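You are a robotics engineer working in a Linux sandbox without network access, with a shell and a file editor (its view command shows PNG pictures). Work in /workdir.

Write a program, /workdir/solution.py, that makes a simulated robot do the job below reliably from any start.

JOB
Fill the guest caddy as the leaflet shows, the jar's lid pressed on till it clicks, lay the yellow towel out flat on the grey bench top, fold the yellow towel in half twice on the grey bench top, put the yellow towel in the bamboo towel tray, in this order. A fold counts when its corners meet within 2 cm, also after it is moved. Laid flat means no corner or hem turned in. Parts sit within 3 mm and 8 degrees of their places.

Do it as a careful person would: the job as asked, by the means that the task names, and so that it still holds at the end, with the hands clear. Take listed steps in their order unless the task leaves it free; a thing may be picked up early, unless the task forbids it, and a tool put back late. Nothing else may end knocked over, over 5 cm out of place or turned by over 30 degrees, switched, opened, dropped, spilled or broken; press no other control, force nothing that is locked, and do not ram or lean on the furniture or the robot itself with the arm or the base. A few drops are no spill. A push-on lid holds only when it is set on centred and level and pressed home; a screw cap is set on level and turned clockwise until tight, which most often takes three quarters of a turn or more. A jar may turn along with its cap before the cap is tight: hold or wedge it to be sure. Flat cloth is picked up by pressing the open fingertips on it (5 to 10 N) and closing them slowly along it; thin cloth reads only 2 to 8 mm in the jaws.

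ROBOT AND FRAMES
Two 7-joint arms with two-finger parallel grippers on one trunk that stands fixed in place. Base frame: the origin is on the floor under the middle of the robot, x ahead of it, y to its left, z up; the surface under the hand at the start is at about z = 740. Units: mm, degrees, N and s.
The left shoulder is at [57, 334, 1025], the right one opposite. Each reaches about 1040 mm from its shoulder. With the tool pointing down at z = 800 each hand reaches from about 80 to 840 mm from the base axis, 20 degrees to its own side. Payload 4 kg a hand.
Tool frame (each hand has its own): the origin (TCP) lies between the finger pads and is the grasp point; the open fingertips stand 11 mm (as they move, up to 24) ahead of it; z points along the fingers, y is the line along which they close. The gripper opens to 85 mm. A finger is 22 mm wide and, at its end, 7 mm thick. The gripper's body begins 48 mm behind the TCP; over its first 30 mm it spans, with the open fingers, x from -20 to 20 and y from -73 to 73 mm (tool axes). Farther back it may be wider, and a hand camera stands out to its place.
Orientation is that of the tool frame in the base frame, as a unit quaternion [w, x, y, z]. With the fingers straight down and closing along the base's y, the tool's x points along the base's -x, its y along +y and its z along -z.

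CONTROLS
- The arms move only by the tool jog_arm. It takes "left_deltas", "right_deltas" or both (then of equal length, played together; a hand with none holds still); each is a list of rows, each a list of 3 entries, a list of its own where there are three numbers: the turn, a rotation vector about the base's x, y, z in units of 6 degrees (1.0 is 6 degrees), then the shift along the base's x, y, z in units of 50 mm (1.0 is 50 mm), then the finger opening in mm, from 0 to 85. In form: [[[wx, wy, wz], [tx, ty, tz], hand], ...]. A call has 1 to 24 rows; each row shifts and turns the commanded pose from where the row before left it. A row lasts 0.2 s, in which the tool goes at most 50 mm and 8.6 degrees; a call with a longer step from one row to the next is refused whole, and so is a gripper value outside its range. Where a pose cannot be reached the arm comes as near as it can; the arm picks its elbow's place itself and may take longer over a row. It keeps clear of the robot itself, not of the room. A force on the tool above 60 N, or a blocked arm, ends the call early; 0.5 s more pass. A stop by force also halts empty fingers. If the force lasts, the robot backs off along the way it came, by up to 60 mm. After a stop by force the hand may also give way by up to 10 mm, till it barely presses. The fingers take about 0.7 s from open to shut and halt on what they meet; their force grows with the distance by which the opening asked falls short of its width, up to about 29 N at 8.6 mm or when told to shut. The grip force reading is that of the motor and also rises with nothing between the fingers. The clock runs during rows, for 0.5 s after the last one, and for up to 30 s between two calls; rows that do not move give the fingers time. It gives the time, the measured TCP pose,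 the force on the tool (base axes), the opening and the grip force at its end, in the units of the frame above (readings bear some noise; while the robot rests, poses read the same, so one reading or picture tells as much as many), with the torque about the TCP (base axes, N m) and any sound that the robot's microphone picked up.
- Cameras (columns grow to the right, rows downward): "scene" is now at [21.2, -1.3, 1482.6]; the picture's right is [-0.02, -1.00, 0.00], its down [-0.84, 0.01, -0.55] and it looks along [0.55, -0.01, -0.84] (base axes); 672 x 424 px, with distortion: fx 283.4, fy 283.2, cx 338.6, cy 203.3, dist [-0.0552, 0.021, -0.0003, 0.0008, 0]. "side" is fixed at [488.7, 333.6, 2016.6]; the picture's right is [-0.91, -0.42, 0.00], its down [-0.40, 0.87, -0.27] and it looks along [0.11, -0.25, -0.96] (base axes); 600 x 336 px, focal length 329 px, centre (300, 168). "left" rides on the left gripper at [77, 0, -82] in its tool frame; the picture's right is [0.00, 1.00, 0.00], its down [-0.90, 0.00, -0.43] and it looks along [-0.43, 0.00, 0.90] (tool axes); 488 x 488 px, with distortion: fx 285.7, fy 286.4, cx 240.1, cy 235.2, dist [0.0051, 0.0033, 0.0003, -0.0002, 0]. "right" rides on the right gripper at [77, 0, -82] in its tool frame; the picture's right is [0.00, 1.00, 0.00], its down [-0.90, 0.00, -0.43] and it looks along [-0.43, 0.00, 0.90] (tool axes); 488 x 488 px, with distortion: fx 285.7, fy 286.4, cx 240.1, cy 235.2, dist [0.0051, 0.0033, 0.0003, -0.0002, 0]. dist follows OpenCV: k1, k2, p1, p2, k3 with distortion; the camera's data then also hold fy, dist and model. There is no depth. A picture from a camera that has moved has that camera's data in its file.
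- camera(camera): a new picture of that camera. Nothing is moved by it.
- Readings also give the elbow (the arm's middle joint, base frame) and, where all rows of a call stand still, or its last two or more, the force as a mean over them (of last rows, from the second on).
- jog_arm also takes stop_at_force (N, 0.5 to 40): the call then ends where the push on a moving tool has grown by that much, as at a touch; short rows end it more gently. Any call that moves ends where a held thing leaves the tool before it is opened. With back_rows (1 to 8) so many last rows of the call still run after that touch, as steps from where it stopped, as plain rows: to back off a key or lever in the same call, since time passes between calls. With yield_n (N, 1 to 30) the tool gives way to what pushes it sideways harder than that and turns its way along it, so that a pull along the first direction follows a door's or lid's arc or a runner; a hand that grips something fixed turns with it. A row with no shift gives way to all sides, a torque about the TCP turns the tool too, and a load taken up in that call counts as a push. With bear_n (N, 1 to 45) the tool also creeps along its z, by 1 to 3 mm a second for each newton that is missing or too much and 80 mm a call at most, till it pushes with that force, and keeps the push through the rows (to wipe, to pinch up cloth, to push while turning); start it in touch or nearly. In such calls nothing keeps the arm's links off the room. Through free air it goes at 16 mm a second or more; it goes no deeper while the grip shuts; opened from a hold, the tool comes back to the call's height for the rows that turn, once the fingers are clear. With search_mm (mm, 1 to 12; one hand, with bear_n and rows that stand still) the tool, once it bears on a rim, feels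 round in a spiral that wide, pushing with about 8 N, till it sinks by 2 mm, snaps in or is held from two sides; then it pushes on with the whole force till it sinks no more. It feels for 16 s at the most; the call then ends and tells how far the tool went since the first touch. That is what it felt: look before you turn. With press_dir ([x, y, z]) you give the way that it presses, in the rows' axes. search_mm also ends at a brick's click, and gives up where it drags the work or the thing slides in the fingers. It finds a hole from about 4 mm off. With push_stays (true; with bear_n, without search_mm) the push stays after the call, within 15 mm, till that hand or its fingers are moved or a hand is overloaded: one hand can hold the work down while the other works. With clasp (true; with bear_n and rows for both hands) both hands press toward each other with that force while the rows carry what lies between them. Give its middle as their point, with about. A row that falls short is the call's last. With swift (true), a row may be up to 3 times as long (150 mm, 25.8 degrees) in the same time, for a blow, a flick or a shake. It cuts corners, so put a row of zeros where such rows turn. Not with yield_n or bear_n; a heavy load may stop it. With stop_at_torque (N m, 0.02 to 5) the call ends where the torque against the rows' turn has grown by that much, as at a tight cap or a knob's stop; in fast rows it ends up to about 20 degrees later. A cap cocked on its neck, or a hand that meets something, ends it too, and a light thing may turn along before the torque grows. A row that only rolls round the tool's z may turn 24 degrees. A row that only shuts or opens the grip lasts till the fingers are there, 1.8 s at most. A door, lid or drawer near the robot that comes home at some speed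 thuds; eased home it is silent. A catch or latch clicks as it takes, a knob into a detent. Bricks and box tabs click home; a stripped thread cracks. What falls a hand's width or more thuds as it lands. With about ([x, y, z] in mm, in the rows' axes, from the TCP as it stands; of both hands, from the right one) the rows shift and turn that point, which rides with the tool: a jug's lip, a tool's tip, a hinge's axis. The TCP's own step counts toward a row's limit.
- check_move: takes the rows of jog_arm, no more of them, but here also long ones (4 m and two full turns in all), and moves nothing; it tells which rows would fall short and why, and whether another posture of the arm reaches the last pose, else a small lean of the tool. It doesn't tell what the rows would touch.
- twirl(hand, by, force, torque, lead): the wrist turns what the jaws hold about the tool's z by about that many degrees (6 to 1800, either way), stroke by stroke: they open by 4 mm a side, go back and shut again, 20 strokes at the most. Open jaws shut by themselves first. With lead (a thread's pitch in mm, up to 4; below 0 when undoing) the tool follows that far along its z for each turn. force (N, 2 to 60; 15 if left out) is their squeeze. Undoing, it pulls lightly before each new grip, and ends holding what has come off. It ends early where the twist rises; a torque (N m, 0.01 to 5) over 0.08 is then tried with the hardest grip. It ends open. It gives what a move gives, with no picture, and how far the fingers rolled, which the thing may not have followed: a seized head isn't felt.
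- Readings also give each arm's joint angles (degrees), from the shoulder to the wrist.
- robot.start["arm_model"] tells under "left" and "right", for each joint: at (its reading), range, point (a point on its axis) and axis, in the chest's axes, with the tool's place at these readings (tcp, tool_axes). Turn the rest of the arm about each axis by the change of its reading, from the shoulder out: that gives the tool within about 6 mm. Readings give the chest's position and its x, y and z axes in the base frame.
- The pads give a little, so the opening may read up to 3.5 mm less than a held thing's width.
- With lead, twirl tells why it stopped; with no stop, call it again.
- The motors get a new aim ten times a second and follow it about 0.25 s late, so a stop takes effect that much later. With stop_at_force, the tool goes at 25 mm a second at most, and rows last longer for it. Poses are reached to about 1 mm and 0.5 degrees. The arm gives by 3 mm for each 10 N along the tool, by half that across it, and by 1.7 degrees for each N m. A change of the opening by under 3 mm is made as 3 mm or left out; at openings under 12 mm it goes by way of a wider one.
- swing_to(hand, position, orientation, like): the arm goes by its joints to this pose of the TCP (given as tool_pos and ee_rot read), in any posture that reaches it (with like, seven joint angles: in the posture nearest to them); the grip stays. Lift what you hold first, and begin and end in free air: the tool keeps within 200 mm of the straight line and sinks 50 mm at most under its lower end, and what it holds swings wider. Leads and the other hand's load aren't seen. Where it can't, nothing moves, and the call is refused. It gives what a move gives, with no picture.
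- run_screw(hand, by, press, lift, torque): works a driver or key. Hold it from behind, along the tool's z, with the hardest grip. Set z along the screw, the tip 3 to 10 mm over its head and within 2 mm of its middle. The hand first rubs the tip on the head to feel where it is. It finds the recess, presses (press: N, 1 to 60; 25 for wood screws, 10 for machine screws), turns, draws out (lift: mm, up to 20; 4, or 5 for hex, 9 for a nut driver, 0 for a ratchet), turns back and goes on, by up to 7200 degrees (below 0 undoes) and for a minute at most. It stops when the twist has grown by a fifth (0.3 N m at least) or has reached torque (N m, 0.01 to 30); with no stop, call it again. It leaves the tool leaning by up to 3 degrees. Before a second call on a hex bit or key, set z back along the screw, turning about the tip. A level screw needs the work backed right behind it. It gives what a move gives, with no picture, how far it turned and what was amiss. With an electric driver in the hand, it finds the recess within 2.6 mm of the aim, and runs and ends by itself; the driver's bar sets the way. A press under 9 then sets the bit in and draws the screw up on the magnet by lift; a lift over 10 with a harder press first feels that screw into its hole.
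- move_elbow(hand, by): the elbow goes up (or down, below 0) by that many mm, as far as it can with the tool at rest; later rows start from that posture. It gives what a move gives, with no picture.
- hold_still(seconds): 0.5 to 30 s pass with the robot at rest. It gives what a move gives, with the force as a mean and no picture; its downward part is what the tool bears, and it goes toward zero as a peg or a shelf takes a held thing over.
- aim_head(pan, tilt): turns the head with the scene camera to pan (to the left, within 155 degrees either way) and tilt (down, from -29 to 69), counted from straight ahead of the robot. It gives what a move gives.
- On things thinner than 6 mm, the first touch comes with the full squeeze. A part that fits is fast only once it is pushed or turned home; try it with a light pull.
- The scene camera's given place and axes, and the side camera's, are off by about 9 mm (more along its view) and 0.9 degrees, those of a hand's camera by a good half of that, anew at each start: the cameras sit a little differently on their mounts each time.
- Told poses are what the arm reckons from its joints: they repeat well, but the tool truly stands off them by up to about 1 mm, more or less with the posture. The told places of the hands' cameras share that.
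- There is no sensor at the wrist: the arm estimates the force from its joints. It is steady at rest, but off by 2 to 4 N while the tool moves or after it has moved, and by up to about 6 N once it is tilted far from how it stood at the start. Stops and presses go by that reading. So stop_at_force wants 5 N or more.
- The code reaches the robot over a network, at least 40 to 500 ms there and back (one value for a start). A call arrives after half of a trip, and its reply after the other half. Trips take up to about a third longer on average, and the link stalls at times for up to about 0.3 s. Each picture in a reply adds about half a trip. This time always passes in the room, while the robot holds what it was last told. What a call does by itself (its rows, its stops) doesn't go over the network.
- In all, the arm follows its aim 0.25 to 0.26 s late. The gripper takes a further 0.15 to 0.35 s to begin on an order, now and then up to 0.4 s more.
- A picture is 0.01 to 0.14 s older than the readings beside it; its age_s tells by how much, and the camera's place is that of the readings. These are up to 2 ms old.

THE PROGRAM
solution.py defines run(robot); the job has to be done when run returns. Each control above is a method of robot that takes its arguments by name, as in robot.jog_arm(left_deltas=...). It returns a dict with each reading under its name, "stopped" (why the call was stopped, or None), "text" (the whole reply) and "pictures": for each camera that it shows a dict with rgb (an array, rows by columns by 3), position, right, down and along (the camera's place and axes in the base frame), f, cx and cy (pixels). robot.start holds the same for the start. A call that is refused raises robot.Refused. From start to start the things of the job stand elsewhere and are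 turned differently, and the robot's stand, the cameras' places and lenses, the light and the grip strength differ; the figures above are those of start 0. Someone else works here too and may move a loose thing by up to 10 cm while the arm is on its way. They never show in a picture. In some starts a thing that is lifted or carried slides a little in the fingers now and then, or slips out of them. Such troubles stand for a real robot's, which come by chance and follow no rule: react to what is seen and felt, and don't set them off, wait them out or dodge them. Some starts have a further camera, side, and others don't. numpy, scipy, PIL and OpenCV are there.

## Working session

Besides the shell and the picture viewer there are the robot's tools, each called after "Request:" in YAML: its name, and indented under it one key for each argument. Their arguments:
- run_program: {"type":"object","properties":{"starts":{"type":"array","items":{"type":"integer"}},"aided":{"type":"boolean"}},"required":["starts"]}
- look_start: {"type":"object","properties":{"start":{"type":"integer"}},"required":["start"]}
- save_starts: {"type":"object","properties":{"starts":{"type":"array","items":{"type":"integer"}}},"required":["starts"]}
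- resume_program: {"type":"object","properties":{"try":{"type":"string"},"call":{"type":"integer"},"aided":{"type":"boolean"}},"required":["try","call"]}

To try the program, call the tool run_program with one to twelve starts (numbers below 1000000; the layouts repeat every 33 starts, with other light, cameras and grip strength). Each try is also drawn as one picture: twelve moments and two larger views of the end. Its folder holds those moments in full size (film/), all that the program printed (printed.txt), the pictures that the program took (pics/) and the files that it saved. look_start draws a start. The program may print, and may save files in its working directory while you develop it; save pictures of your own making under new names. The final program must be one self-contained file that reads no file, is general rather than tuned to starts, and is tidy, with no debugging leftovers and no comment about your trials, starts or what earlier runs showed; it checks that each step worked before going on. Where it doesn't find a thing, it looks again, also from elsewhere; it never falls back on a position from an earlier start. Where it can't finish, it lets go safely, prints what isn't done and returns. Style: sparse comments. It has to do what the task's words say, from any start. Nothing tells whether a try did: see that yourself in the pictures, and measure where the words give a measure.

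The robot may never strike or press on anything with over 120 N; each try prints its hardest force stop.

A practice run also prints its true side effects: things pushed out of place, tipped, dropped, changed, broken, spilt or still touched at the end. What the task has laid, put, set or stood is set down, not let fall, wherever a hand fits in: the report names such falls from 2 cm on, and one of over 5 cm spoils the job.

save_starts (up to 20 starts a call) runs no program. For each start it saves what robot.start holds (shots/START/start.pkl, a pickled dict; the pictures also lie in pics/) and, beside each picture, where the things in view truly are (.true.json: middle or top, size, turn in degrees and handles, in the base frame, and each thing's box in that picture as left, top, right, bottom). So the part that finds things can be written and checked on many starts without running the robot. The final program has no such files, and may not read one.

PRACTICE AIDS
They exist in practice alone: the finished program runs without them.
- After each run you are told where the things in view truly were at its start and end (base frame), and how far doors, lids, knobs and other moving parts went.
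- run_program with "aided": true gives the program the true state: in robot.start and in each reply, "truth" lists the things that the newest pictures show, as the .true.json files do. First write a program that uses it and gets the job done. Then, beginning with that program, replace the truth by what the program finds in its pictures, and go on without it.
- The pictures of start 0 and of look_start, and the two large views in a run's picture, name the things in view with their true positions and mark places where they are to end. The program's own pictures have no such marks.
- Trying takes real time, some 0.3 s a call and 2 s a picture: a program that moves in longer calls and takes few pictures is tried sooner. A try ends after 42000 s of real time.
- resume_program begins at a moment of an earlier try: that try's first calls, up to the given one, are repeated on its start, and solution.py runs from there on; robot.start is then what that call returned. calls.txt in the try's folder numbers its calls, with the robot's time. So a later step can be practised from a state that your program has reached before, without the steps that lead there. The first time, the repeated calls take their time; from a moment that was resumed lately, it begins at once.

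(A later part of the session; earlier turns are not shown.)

```bash
cd /workdir/dev; ls -la; wc -l p*.py x8.py x30.py dev_common.py; cat build.sh
```

```text
total 580
drwxr-xr-x 2 agent agent  4096 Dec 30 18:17 .
drwxr-xr-x 9 agent agent  4096 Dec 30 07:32 ..
-rw-r--r-- 1 agent agent  1832 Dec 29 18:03 base0.py
-rwxr-xr-x 1 agent agent   178 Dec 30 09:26 build.sh
-rwxr-xr-x 1 agent agent   166 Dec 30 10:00 c.sh
-rw-r--r-- 1 agent agent   176 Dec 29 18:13 cal0.npy
-rw-r--r-- 1 agent agent   176 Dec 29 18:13 cal1.npy
-rw-r--r-- 1 agent agent  3838 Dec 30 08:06 dev_common.py
-rw-r--r-- 1 agent agent  2541 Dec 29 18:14 exp.py
-rw-r--r-- 1 agent agent  1282 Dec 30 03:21 fake15.py
-rw-r--r-- 1 agent agent   402 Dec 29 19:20 fake3.py
-rw-r--r-- 1 agent agent  1500 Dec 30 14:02 fake30.py
-rw-r--r-- 1 agent agent  1321 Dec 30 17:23 fake8.py
-rwxr-xr-x 1 agent agent   188 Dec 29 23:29 g.sh
-rw-r--r-- 1 agent agent  2167 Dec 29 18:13 geo0.py
-rw-r--r-- 1 agent agent  1261 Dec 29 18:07 kin0.py
-rw-r--r-- 1 agent agent   401 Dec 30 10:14 last.py
-rwxr-xr-x 1 agent agent   237 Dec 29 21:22 lg.sh
-rw-r--r-- 1 agent agent  2220 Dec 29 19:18 mock.py
-rwxr-xr-x 1 agent agent   321 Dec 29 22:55 mockall.sh
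-rw-r--r-- 1 agent agent   742 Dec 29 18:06 mont.py
-rw-r--r-- 1 agent agent     1 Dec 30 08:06 none.py
-rw-r--r-- 1 agent agent  3338 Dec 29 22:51 off.py
-rw-r--r-- 1 agent agent  8358 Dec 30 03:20 old2_p50.py
-rw-r--r-- 1 agent agent  8358 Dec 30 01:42 old3_p50.py
-rw-r--r-- 1 agent agent  8340 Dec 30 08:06 old4_p50.py
-rw-r--r-- 1 agent agent 14407 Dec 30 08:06 old4_p55.py
-rw-r--r-- 1 agent agent 19379 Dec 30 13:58 old5_p10.py
-rw-r--r-- 1 agent agent  8801 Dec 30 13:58 old5_p50.py
-rw-r--r-- 1 agent agent 14407 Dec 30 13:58 old5_p55.py
-rw-r--r-- 1 agent agent 12540 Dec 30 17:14 old6_p30.py
-rw-r--r-- 1 agent agent 14803 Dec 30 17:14 old6_p35.py
-rw-r--r-- 1 agent agent 16331 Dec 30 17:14 old6_p55.py
-rw-r--r-- 1 agent agent  9866 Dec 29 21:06 old_p50.py
-rw-r--r-- 1 agent agent   727 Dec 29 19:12 ov.py
-rw-r--r-- 1 agent agent 20575 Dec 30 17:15 p10_core.py
-rw-r--r-- 1 agent agent  7664 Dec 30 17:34 p20_vision.py
-rw-r--r-- 1 agent agent  1352 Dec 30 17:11 p25_bench.py
-rw-r--r-- 1 agent agent 13801 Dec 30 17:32 p30_parts.py
-rw-r--r-- 1 agent agent 21470 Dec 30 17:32 p35_caddy.py
-rw-r--r-- 1 agent agent  5956 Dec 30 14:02 p40_outline.py
-rw-r--r-- 1 agent agent  9511 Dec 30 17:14 p50_cloth.py
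-rw-r--r-- 1 agent agent 16331 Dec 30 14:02 p55_towel.py
-rw-r--r-- 1 agent agent  1141 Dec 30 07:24 pick.py
-rw-r--r-- 1 agent agent   443 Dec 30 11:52 prof.py
-rwxr-xr-x 1 agent agent   351 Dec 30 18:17 s.sh
-rw-r--r-- 1 agent agent   946 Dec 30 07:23 sheet.py
-rw-r--r-- 1 agent agent   655 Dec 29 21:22 strip.py
-rw-r--r-- 1 agent agent  1815 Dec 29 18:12 t1.py
-rw-r--r-- 1 agent agent  1081 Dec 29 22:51 t10.py
-rw-r--r-- 1 agent agent  2660 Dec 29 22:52 t11.py
-rw-r--r-- 1 agent agent  1017 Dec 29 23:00 t12.py
-rw-r--r-- 1 agent agent  1113 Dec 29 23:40 t13.py
-rw-r--r-- 1 agent agent   715 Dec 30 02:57 t14.py
-rw-r--r-- 1 agent agent   776 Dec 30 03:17 t15.py
-rw-r--r-- 1 agent agent  2264 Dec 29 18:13 t2.py
-rw-r--r-- 1 agent agent   627 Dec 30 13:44 t20.py
-rw-r--r-- 1 agent agent  1402 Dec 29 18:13 t3.py
-rw-r--r-- 1 agent agent  1185 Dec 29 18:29 t4.py
-rw-r--r-- 1 agent agent  1290 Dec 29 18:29 t5.py
-rw-r--r-- 1 agent agent   337 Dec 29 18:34 t6.py
-rw-r--r-- 1 agent agent  1737 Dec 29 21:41 t7.py
-rw-r--r-- 1 agent agent   430 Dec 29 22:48 t8.py
-rw-r--r-- 1 agent agent  1767 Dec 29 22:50 t9.py
-rw-r--r-- 1 agent agent  1350 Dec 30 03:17 tl.py
-rw-r--r-- 1 agent agent  1218 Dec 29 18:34 x1.py
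-rw-r--r-- 1 agent agent  1786 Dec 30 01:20 x10.py
-rw-r--r-- 1 agent agent  1138 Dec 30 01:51 x11.py
-rw-r--r-- 1 agent agent  2993 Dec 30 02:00 x12.py
-rw-r--r-- 1 agent agent  2551 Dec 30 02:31 x13.py
-rw-r--r-- 1 agent agent  1287 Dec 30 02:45 x14.py
-rw-r--r-- 1 agent agent  1028 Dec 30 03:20 x15.py
-rw-r--r-- 1 agent agent   348 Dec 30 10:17 x16.py
-rw-r--r-- 1 agent agent   883 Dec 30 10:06 x17.py
-rw-r--r-- 1 agent agent   110 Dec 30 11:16 x18.py
-rw-r--r-- 1 agent agent   256 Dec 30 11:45 x19.py
-rw-r--r-- 1 agent agent   483 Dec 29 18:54 x2.py
-rw-r--r-- 1 agent agent   117 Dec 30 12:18 x20.py
-rw-r--r-- 1 agent agent  1113 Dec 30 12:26 x21.py
-rw-r--r-- 1 agent agent   129 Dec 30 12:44 x22.py
-rw-r--r-- 1 agent agent   411 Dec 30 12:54 x23.py
-rw-r--r-- 1 agent agent  1517 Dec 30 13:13 x24.py
-rw-r--r-- 1 agent agent   437 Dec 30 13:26 x25.py
-rw-r--r-- 1 agent agent  1479 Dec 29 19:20 x3.py
-rw-r--r-- 1 agent agent  1518 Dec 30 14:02 x30.py
-rw-r--r-- 1 agent agent  2005 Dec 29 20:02 x4.py
-rw-r--r-- 1 agent agent  1350 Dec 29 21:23 x5.py
-rw-r--r-- 1 agent agent  1559 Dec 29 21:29 x6.py
-rw-r--r-- 1 agent agent  1213 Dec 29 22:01 x7.py
-rw-r--r-- 1 agent agent  1627 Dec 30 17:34 x8.py
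-rw-r--r-- 1 agent agent   668 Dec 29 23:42 x9.py
-rw-r--r-- 1 agent agent 12677 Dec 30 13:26 xl.py
-rw-r--r-- 1 agent agent  3909 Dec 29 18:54 xlib.py
   506 p10_core.py
   144 p20_vision.py
    21 p25_bench.py
   253 p30_parts.py
   417 p35_caddy.py
   124 p40_outline.py
   187 p50_cloth.py
   305 p55_towel.py
    17 pick.py
     6 prof.py
    29 x8.py
    27 x30.py
    65 dev_common.py
  2101 total
#!/bin/bash
# build.sh EXPERIMENT : parts + dev logging + experiment
cd /workdir; cat dev/p[1-8][0-9]_*.py dev/dev_common.py $(for f in "$@"; do echo dev/$f; done) > solution.py
```

```bash
cd /workdir/dev; cat p10_core.py
```

```text
"""Fills the guest caddy, then lays out, folds and puts away the yellow towel.

Lengths are in mm and angles in degrees, in the base frame unless a name says otherwise.
"""
import copy
import functools
import itertools
from collections import namedtuple

import cv2
import numpy as np
from scipy.ndimage import gaussian_filter1d, maximum_filter1d, minimum_filter1d
from scipy.optimize import least_squares
from scipy.spatial.transform import Rotation

X, Y, Z = np.eye(3)
DOWN = np.diag([-1.0, 1.0, -1.0])
BENCH_WIDTH, BENCH_DEPTH, WALL_GAP, FRONT_LIP = 1140.0, 780.0, 17.0, 11.0
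CAMERA_AT = np.array([77.0, 0.0, -82.0])
CAMERA_TILT = 25.5
JOINT_STEP = 10.0
PRESS = {"press_dir": [0, 0, -1]}
TOOL_BALLS = np.array([[0, 0, -260, 48], [0, 0, -210, 46], [0, 0, -165, 46], [0, 0, -120, 42], [0, 30, -70, 36],
                       [0, -30, -70, 36], [0, 22, -20, 22], [0, -22, -20, 22], [0, 14, 10, 15], [0, -14, 10, 15],
                       [82, 0, -93, 32], [52, 24, -180, 28], [52, -24, -180, 28]], float)


class Trouble(Exception):
    """A step did not work out."""


def persist(step, tries, mend=lambda: None):
    """Repeats a step till it works, mending things after each failure."""
    for left in reversed(range(tries)):
        try:
            return step()
        except Trouble as trouble:
            report("Trouble", trouble)
            mend()
            if not left:
                raise


# ---------------------------------------------------------------- geometry

def vec(*parts):
    return np.hstack(parts).astype(float)


def norm(v):
    return float(np.linalg.norm(v))


def unit(v):
    return np.asarray(v, float) / max(norm(v), 1e-9)


def turn(axis, degrees):
    return cv2.Rodrigues(np.asarray(axis, float) * np.radians(degrees))[0]


def rotvec(R):
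    return Rotation.from_matrix(R).as_rotvec(degrees=True)


def heading(v):
    return float(np.degrees(np.arctan2(v[1], v[0])))


def toward(degrees):
    return turn(Z, degrees) @ X


def wrap(degrees, period=360.0):
    return (degrees + period / 2) % period - period / 2


def orthonormal(M):
    u, _, v = np.linalg.svd(M)
    return u @ v


def facing(yaw, pitch=0.0):
    """Tool axes with the camera behind a hand that faces yaw; pitch swings the fingers forward."""
    return turn(Z, yaw) @ turn(Y, -pitch) @ DOWN


def tip_ahead(opening):
    return float(np.interp(opening, [0, 20, 40, 60, 85], [24, 24, 22.5, 19, 11]))


class Pose(namedtuple("Pose", "p R")):
    def __matmul__(self, other):
        return Pose(self.p + self.R @ other.p, self.R @ other.R)

    def inverse(self):
        return Pose(-self.R.T @ self.p, self.R.T)

    def apply(self, points):
        return np.asarray(points, float) @ self.R.T + self.p

    def shifted(self, by):
        return Pose(self.p + by, self.R)

    def at_height(self, z):
        return Pose(vec(self.p[:2], z), self.R)

    def blend(self, other, t):
        return Pose(self.p + t * (other.p - self.p), turn(rotvec(other.R @ self.R.T), t) @ self.R)

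    def steps_to(self, other, step, angle):
        return max(norm(other.p - self.p) / step, norm(rotvec(other.R @ self.R.T)) / angle)

    @property
    def yaw(self):
        return heading(self.R[:, 0])


def standing(x, y, z, yaw=0.0):
    return Pose(vec(x, y, z), turn(Z, yaw))


# ---------------------------------------------------------------- arms

class Chain:
    """Kinematics of one arm."""

    def __init__(self, model, chest):
        self.limits = np.array(model["range"], float)
        self.at = np.array(model["at"], float)
        self.points = np.array(model["point"], float) + chest
        self.axes = np.array([unit(a) for a in model["axis"]])
        self.tool = Pose(vec(model["tcp"]) + chest, orthonormal(np.array(model["tool_axes"]).T))
        self.upright, points, axes = self.forward(np.zeros(7))
        self.signs = np.sign(axes.sum(1))
        self.shoulder = vec(points[0, :2], points[1, 2])
        self.lengths = np.diff(vec(points[1::2, 2], self.upright.p[2]))

    def forward(self, q):
        R, t, points, axes = np.eye(3), np.zeros(3), [], []
        for point, axis, angle in zip(self.points, self.axes, q - self.at):
            points.append(R @ point + t)
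            axes.append(R @ axis)
            R = R @ turn(axis, angle)
            t = points[-1] - R @ point
        return Pose(t, R) @ self.tool, np.array(points), np.array(axes)

    def settle(self, q, goal, rounds):
        """Least joint motion onto a pose, as the arm's own controller makes it."""
        for _ in range(rounds):
            pose, points, axes = self.forward(q)
            error = np.concatenate([goal.p - pose.p, 300 * cv2.Rodrigues(goal.R @ pose.R.T)[0].ravel()])
            if norm(error) < 1:
                break
            J = np.vstack([np.cross(axes, pose.p - points).T, 300 * axes.T])
            q = q + np.degrees(J.T @ np.linalg.solve(J @ J.T + 50 * np.eye(6), error))
        return q, norm(error)

    def follow(self, q, poses):
        """Joint angles along straight moves through the poses, or None if out of reach."""
        track, here = [q], self.forward(q)[0]
        for goal in poses:
            count = int(here.steps_to(goal, 40, 10)) + 1
            for i in range(count):
                q, error = self.settle(q, here.blend(goal, (i + 1) / count), 5)
                if error > 3:
                    return None
                track.append(q)
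            here = goal
        return track

    def stations(self, q, poses):
        """Joint angles at each of the poses in turn."""
        return [q := self.follow(q, [pose])[-1] for pose in poses]

    def postures(self, goal):
        """Joint angles that reach a pose, for several places of the elbow."""
        upper, fore, hand = self.lengths
        wrist = goal.p - hand * goal.R[:, 2] - self.shoulder
        span = norm(wrist)
        if not 240 < span < upper + fore - 0.5:
            return
        along = wrist / span
        up = unit(Z - along * along[2])
        foot = (upper ** 2 - fore ** 2 + span ** 2) / (2 * span)
        for swivel in range(-75, 76, 15):
            elbow = along * foot + turn(along, swivel) @ up * np.sqrt(upper ** 2 - foot ** 2)
            u, f = unit(elbow), unit(wrist - elbow)
            bend = np.degrees(np.arccos(np.clip(u @ f, -1, 1)))
            x = unit(f - u * (u @ f))
            shoulder = np.column_stack([x, np.cross(u, x), u])
            rest = (shoulder @ turn(Y, bend)).T @ goal.R @ self.upright.R.T
            for a, b in itertools.product(self.twists(shoulder), self.twists(rest)):
                q = wrap(vec(a, bend, b) * self.signs)
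                if self.margin(q) > 0 and abs(q[0]) < 120 and abs(q[2]) < 130:
                    q, error = self.settle(q, goal, 8)
                    if error < 3:
                        yield q

    @staticmethod
    def twists(R):
        a = vec(heading(R[:2, 2]), np.degrees(np.arccos(np.clip(R[2, 2], -1, 1))), heading((-R[2, 0], R[2, 1])))
        return a, a * [1, -1, 1] + [180, 0, 180]

    def margin(self, q):
        return min((q - self.limits[:, 0]).min(), (self.limits[:, 1] - q).min())

    def body(self, q):
        """Balls (x, y, z, radius) that stand for the arm and its gripper."""
        pose, points, _ = self.forward(q)
        links = np.vstack([np.linspace(self.shoulder, points[3], 7)[:-1], np.linspace(points[3], points[5], 6)])
        return np.vstack([np.c_[links, np.full(12, 48.0)], np.c_[pose.apply(TOOL_BALLS[:, :3]), TOOL_BALLS[:, 3]]])


def apart(a, b):
    return float((np.linalg.norm(a[:, None, :3] - b[:, :3], axis=2) - a[:, 3:] - b[:, 3]).min())


class Hand:
    """One arm and its gripper."""

    def __init__(self, rig, name):
        self.rig, self.name = rig, name
        self.side = 1 if name == "left" else -1
        self.chain = Chain(rig.state["arm_model"][name], vec(rig.state["chest position"]))
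        self.grip = 85.0 if self.opening > 80 else 0.0
        self.mount, self.grey = np.zeros(6), None

    def reading(self, key):
        return self.rig.state[f"{self.name}_{key}"]

    @property
    def pose(self):
        w, x, y, z = self.reading("ee_rot")
        return Pose(vec(self.reading("tool_pos")), Rotation.from_quat([x, y, z, w]).as_matrix())

    @property
    def joints(self):
        return vec(self.reading("joint angles"))

    @property
    def opening(self):
        return self.reading("opening")

    @property
    def force(self):
        return vec(self.reading("contact_force"))

    def awkwardness(self, q):
        bench = self.rig.bench
        pose, points, _ = self.chain.forward(q)
        elbow, wrist = points[3], points[5]
        gap = min(*bench.room([elbow, wrist, *pose.apply([[0, 0, -150], CAMERA_AT])]) - [50, 46, 42, 25],
                  min(elbow[2], wrist[2]) - bench.z - 100)
        balls = pose.apply(TOOL_BALLS[:, :3])
        near = min([(shape.distance(at, balls) - TOOL_BALLS[:, 3]).min() for shape, at in self.rig.obstacles], default=np.inf)
        return (max(0, 40 - gap) ** 2 / 120 + max(0, 18 - near) ** 2 / 25
                + max(0, 14 - self.chain.margin(q)) ** 2 / 12 + max(0, 10 - abs(q[1])) / 10
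                + max(0, 210 - norm(elbow[:2])) / 10 + max(0, 130 - self.side * elbow[1]) / 40)

    def strain(self, track):
        """How awkward a run of postures is, not counting a way out of the first; from 10 on it is not safe."""
        if track is None:
            return np.inf
        costs = [self.awkwardness(q) for q in track]
        while len(costs) > 1 and costs[1] < costs[0] + 0.05:
            del costs[0]
        jump = np.abs(np.diff(track, axis=0)).max() if len(track) > 1 else 0
        return max(costs) + max(0, jump - 22) / 3

    def eased(self, pose, axis=None):
        """The pose, leant about the fingertips just enough to be well within reach."""
        upper, fore, hand = self.chain.lengths
        tips = pose.apply([0, 0, 24])
        axis = unit(np.cross(tips - self.chain.shoulder, Z)) if axis is None else axis
        for lean in sorted(range(-60, 80, 2), key=abs):
            R = turn(axis, lean) @ pose.R
            wrist = tips - (hand + 24) * R[:, 2] - self.chain.shoulder
            span = norm(wrist)
            if 290 < span < 708:
                inner = np.degrees(np.arccos((span ** 2 + fore ** 2 - upper ** 2) / (2 * span * fore)))
                forearm = turn(unit(np.cross(Z, wrist)), inner) @ unit(wrist)
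                if forearm @ R[:, 2] > np.cos(np.radians(103)):
                    return Pose(tips - 24 * R[:, 2], R)
        return pose

    def clear(self, track):
        """Whether a run of postures keeps away from the other arm as it stands."""
        other = self.rig.other(self)
        there = other.chain.body(other.joints)
        gaps = [apart(self.chain.body(q), there) for q in track]
        return min(gaps) > min(12, gaps[0] - 2)

    def ways(self, poses, limit=10.0):
        """Strain and first joint angles of the ways through the poses, best first."""
        found = []
        for q in self.chain.postures(poses[0]):
            if (q[5] > -25 or self.joints[5] < 0) and self.awkwardness(q) < limit:
                strain = max(self.awkwardness(q), self.strain(self.chain.follow(q, poses[1:])))
                if strain < limit:
                    found.append((strain, q))
        return sorted(found, key=lambda way: way[0] + norm(way[1] - self.joints) / 400)

    def can_swing(self, a, b):
        track = [a + (b - a) * t for t in np.linspace(0, 1, int(np.abs(b - a).max() / 10) + 2)]
        places = np.array([self.chain.forward(q)[0].p for q in track])
        line = np.linspace(places[0], places[-1], len(places))
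        return (self.strain(track) < 10 and self.clear(track) and (places - line)[:, 2].min() > -20
                and np.linalg.norm(places - line, axis=1).max() < 70)

    def swing(self, goal, q):
        x, y, z, w = Rotation.from_matrix(goal.R).as_quat()
        self.rig.call("swing_to", hand=self.name, position=goal.p.tolist(), orientation=[w, x, y, z], like=q.tolist())
        if self.rig.stopped:
            raise Trouble(self.rig.stopped)

    def swing_route(self, a, b, depth=3):
        """Postures that keep a swing from a to b near the straight line."""
        if self.can_swing(a, b):
            return [b]
        if depth == 0:
            return None
        middle = (a + b) / 2
        place = (self.chain.forward(a)[0].p + self.chain.forward(b)[0].p) / 2
        middle, error = self.chain.settle(middle, Pose(place, self.chain.forward(middle)[0].R), 12)
        if error > 3:
            return None
        first, second = self.swing_route(a, middle, depth - 1), self.swing_route(middle, b, depth - 1)
        return first and second and first + second

    def route(self, goal, then=(), heed=True):
        """Strain, arrival posture and swings (none for a straight move) of the best way to a pose."""
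        track = self.chain.follow(self.joints, [goal])
        best = np.inf, None, []
        if track is not None and (not heed or self.clear(track)):
            best = max(self.strain(track), self.strain(self.chain.follow(track[-1], then))), track[-1], []
        for strain, q in self.ways([goal, *then], min(10, best[0] - 1.5)) if best[0] > 2 else ():
            swings = self.swing_route(self.joints, q) if heed else [q]
            if swings:
                return strain + 1.5, q, swings
        return best

    def travel(self, goal, then=(), grip=None):
        """Goes through free air to a pose, in a posture that also suits the poses after it."""
        strain, _, swings = self.route(goal, then)
        if strain >= 10:
            raise Trouble(f"the {self.name} hand has no safe way to {goal.p.round()}")
        for q in swings:
            self.swing(goal if q is swings[-1] else self.chain.forward(q)[0], q)
        if not swings:
            self.move(goal, grip=grip)
        elif grip is not None:
            self.set_grip(grip)

    def move(self, *poses, grip=None, **options):
        if grip is not None:
            self.grip = float(grip)
        self.rig.move({self: poses}, **options)

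    def shift(self, by, **options):
        self.move(self.pose.shifted(by), **options)

    def home_in(self, goal, within=0.45, tries=5):
        for _ in range(tries):
            if norm((self.pose.p - goal.p)[:2]) < within and self.pose.steps_to(goal, 1.5, 0.5) < 1:
                return
            self.move(goal)

        if opening != self.grip:
            self.grip = float(opening)
            self.stay(1)

    def stay(self, rows, **options):
        self.rig.play({self: [(self.pose, self.grip)] * rows}, **options)

    def park(self):
        self.travel(self.eased(Pose(self.rig.bench.at(170, self.side * 360, 280), facing(self.side * 80))))

    def look(self):
        view = View(self.rig.picture(self.name), self)
        if self.grey is None:
            self.grey = view.grey(self.rig.bench)
        return view

    def look_at(self, target, yaw, pitch, distance):
        """Takes a picture with a point in the middle of the part that the fingers leave free."""
        for aside, more in itertools.product((0, -25, 25, -50, 50), (0, 12, -12, 24)):
            R = facing(yaw + aside, pitch + more)
            pose = Pose(target - R @ (CAMERA_AT + distance * turn(Y, -10) @ Z), R)
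            if self.route(pose)[0] < 5:
                self.travel(pose, grip=85)
                return self.look()
        raise Trouble(f"the {self.name} hand cannot look at {target.round()}")


class Rig:
    """The robot, with its newest readings."""

    def __init__(self, robot):
        self.robot = robot
        self.state = dict(robot.start)
        self.stopped, self.sounds = None, []
        self.hands = self.left, self.right = Hand(self, "left"), Hand(self, "right")
        self.views = [View(picture) for name, picture in self.state["pictures"].items() if name not in ("left", "right")]
        self.bench, self.obstacles = find_bench(self.views), []

    def leave_walls(self):
        for hand in self.hands:
            if self.bench.room(hand.pose.p) < 120:
                hand.shift(hand.side * Y * (self.bench.room(hand.pose.p) - 120))

    def resurvey(self, views):
        self.views += views
        self.bench = find_bench(self.views, self.bench)
        report("bench", vars(self.bench))

    def call(self, control, **arguments):
        try:
            reply = getattr(self.robot, control)(**arguments)
        except self.robot.Refused as refusal:
            raise Trouble(f"{control} was refused: {refusal}") from refusal
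        self.state.update(reply)
        self.stopped = reply.get("stopped")
        if reply.get("heard"):
            self.sounds.append(str(reply["heard"]))
        return reply

    def picture(self, camera):
        return self.call("camera", camera=camera)["pictures"][camera]

    def wait(self, seconds):
        self.call("hold_still", seconds=seconds)

    def other(self, hand):
        return self.left if hand is self.right else self.right

    def play(self, tracks, **options):
        """Plays a list of (pose, opening) for each hand, one entry to a row."""
        rows = {}
        for hand, track in tracks.items():
            before = [hand.pose] + [pose for pose, _ in track]
            rows[f"{hand.name}_deltas"] = [
                [(rotvec(b.R @ a.R.T) / 6).tolist(), ((b.p - a.p) / 50).tolist(), float(np.clip(opening, 0, 85))]
                for a, (b, opening) in zip(before, track)]
            hand.grip = float(track[-1][1])
        for first in range(0, len(track), 24):
            self.call("jog_arm", **{key: value[first:first + 24] for key, value in rows.items()}, **options)
            if self.stopped:
                break

    def move(self, paths, step=40.0, angle=8.0, may_stop=False, roughly=False, **options):
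        """Moves the hands together, in straight lines through equally many poses."""
        paths = {hand: [hand.pose, *path] for hand, path in paths.items()}
        legs = [max(path[i].steps_to(path[i + 1], step, angle) for path in paths.values())
                for i in range(len(next(iter(paths.values()))) - 1)]
        marks = np.cumsum([0, *np.maximum(legs, 1e-6)])

        def pose_at(hand, time):
            t = np.interp(time, marks, np.arange(len(marks)))
            i = min(int(t), len(legs) - 1)
            return paths[hand][i].blend(paths[hand][i + 1], t - i)

        # Rows that ask for fast joints make the arm throw its elbow outward, so they are shortened.
        times = np.linspace(0, marks[-1], int(np.ceil(marks[-1])) + 1)
        effort = np.ones(len(times) - 1)
        for hand in paths:
            track = [hand.joints]
            for time in times[1:]:
                track.append(hand.chain.settle(track[-1], pose_at(hand, time), 5)[0])
            effort = np.maximum(effort, np.abs(np.diff(track, axis=0)).max(1) / JOINT_STEP)
        spent = np.cumsum([0, *np.minimum(effort, 4)])
        times = np.interp(np.linspace(0, spent[-1], int(np.ceil(spent[-1] - 1e-6)) + 1)[1:], spent, times)
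        self.play({hand: [(pose_at(hand, time), hand.grip) for time in times] for hand in paths}, **options)
        if self.stopped and not may_stop and "stop_at_force" not in options:
            raise Trouble(self.stopped)
        short = {hand: path[-1:] for hand, path in paths.items() if hand.pose.steps_to(path[-1], 15, 6) > 1}
        if short and not (self.stopped or roughly or "bear_n" in options):
            self.move(short, step, angle, may_stop, True, **options)
            for hand, (goal,) in short.items():
                if not self.stopped and hand.pose.steps_to(goal, 15, 6) > 1:
                    raise Trouble(f"the {hand.name} hand fell short of {goal.p.round()}")


class Bench:
    """The bench top, which has walls at its sides and back."""

    def __init__(self, front, left, z):
        self.front, self.left, self.z = front, left, z

    @property
    def right(self):
        return self.left - BENCH_WIDTH

    @property
    def middle(self):
        return self.left - BENCH_WIDTH / 2

    def at(self, x, y, height=0.0):
        return vec(self.front + x, self.middle + y, self.z + height)

    def room(self, points):
        """How far points are from the walls, and from whatever leans on the back one."""
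        x, y, z = np.transpose(points)
        back = self.front + np.minimum(BENCH_DEPTH, 585 + 0.7 * (z - self.z))
        return np.minimum(BENCH_WIDTH / 2 - abs(y - self.middle), back - x)
```

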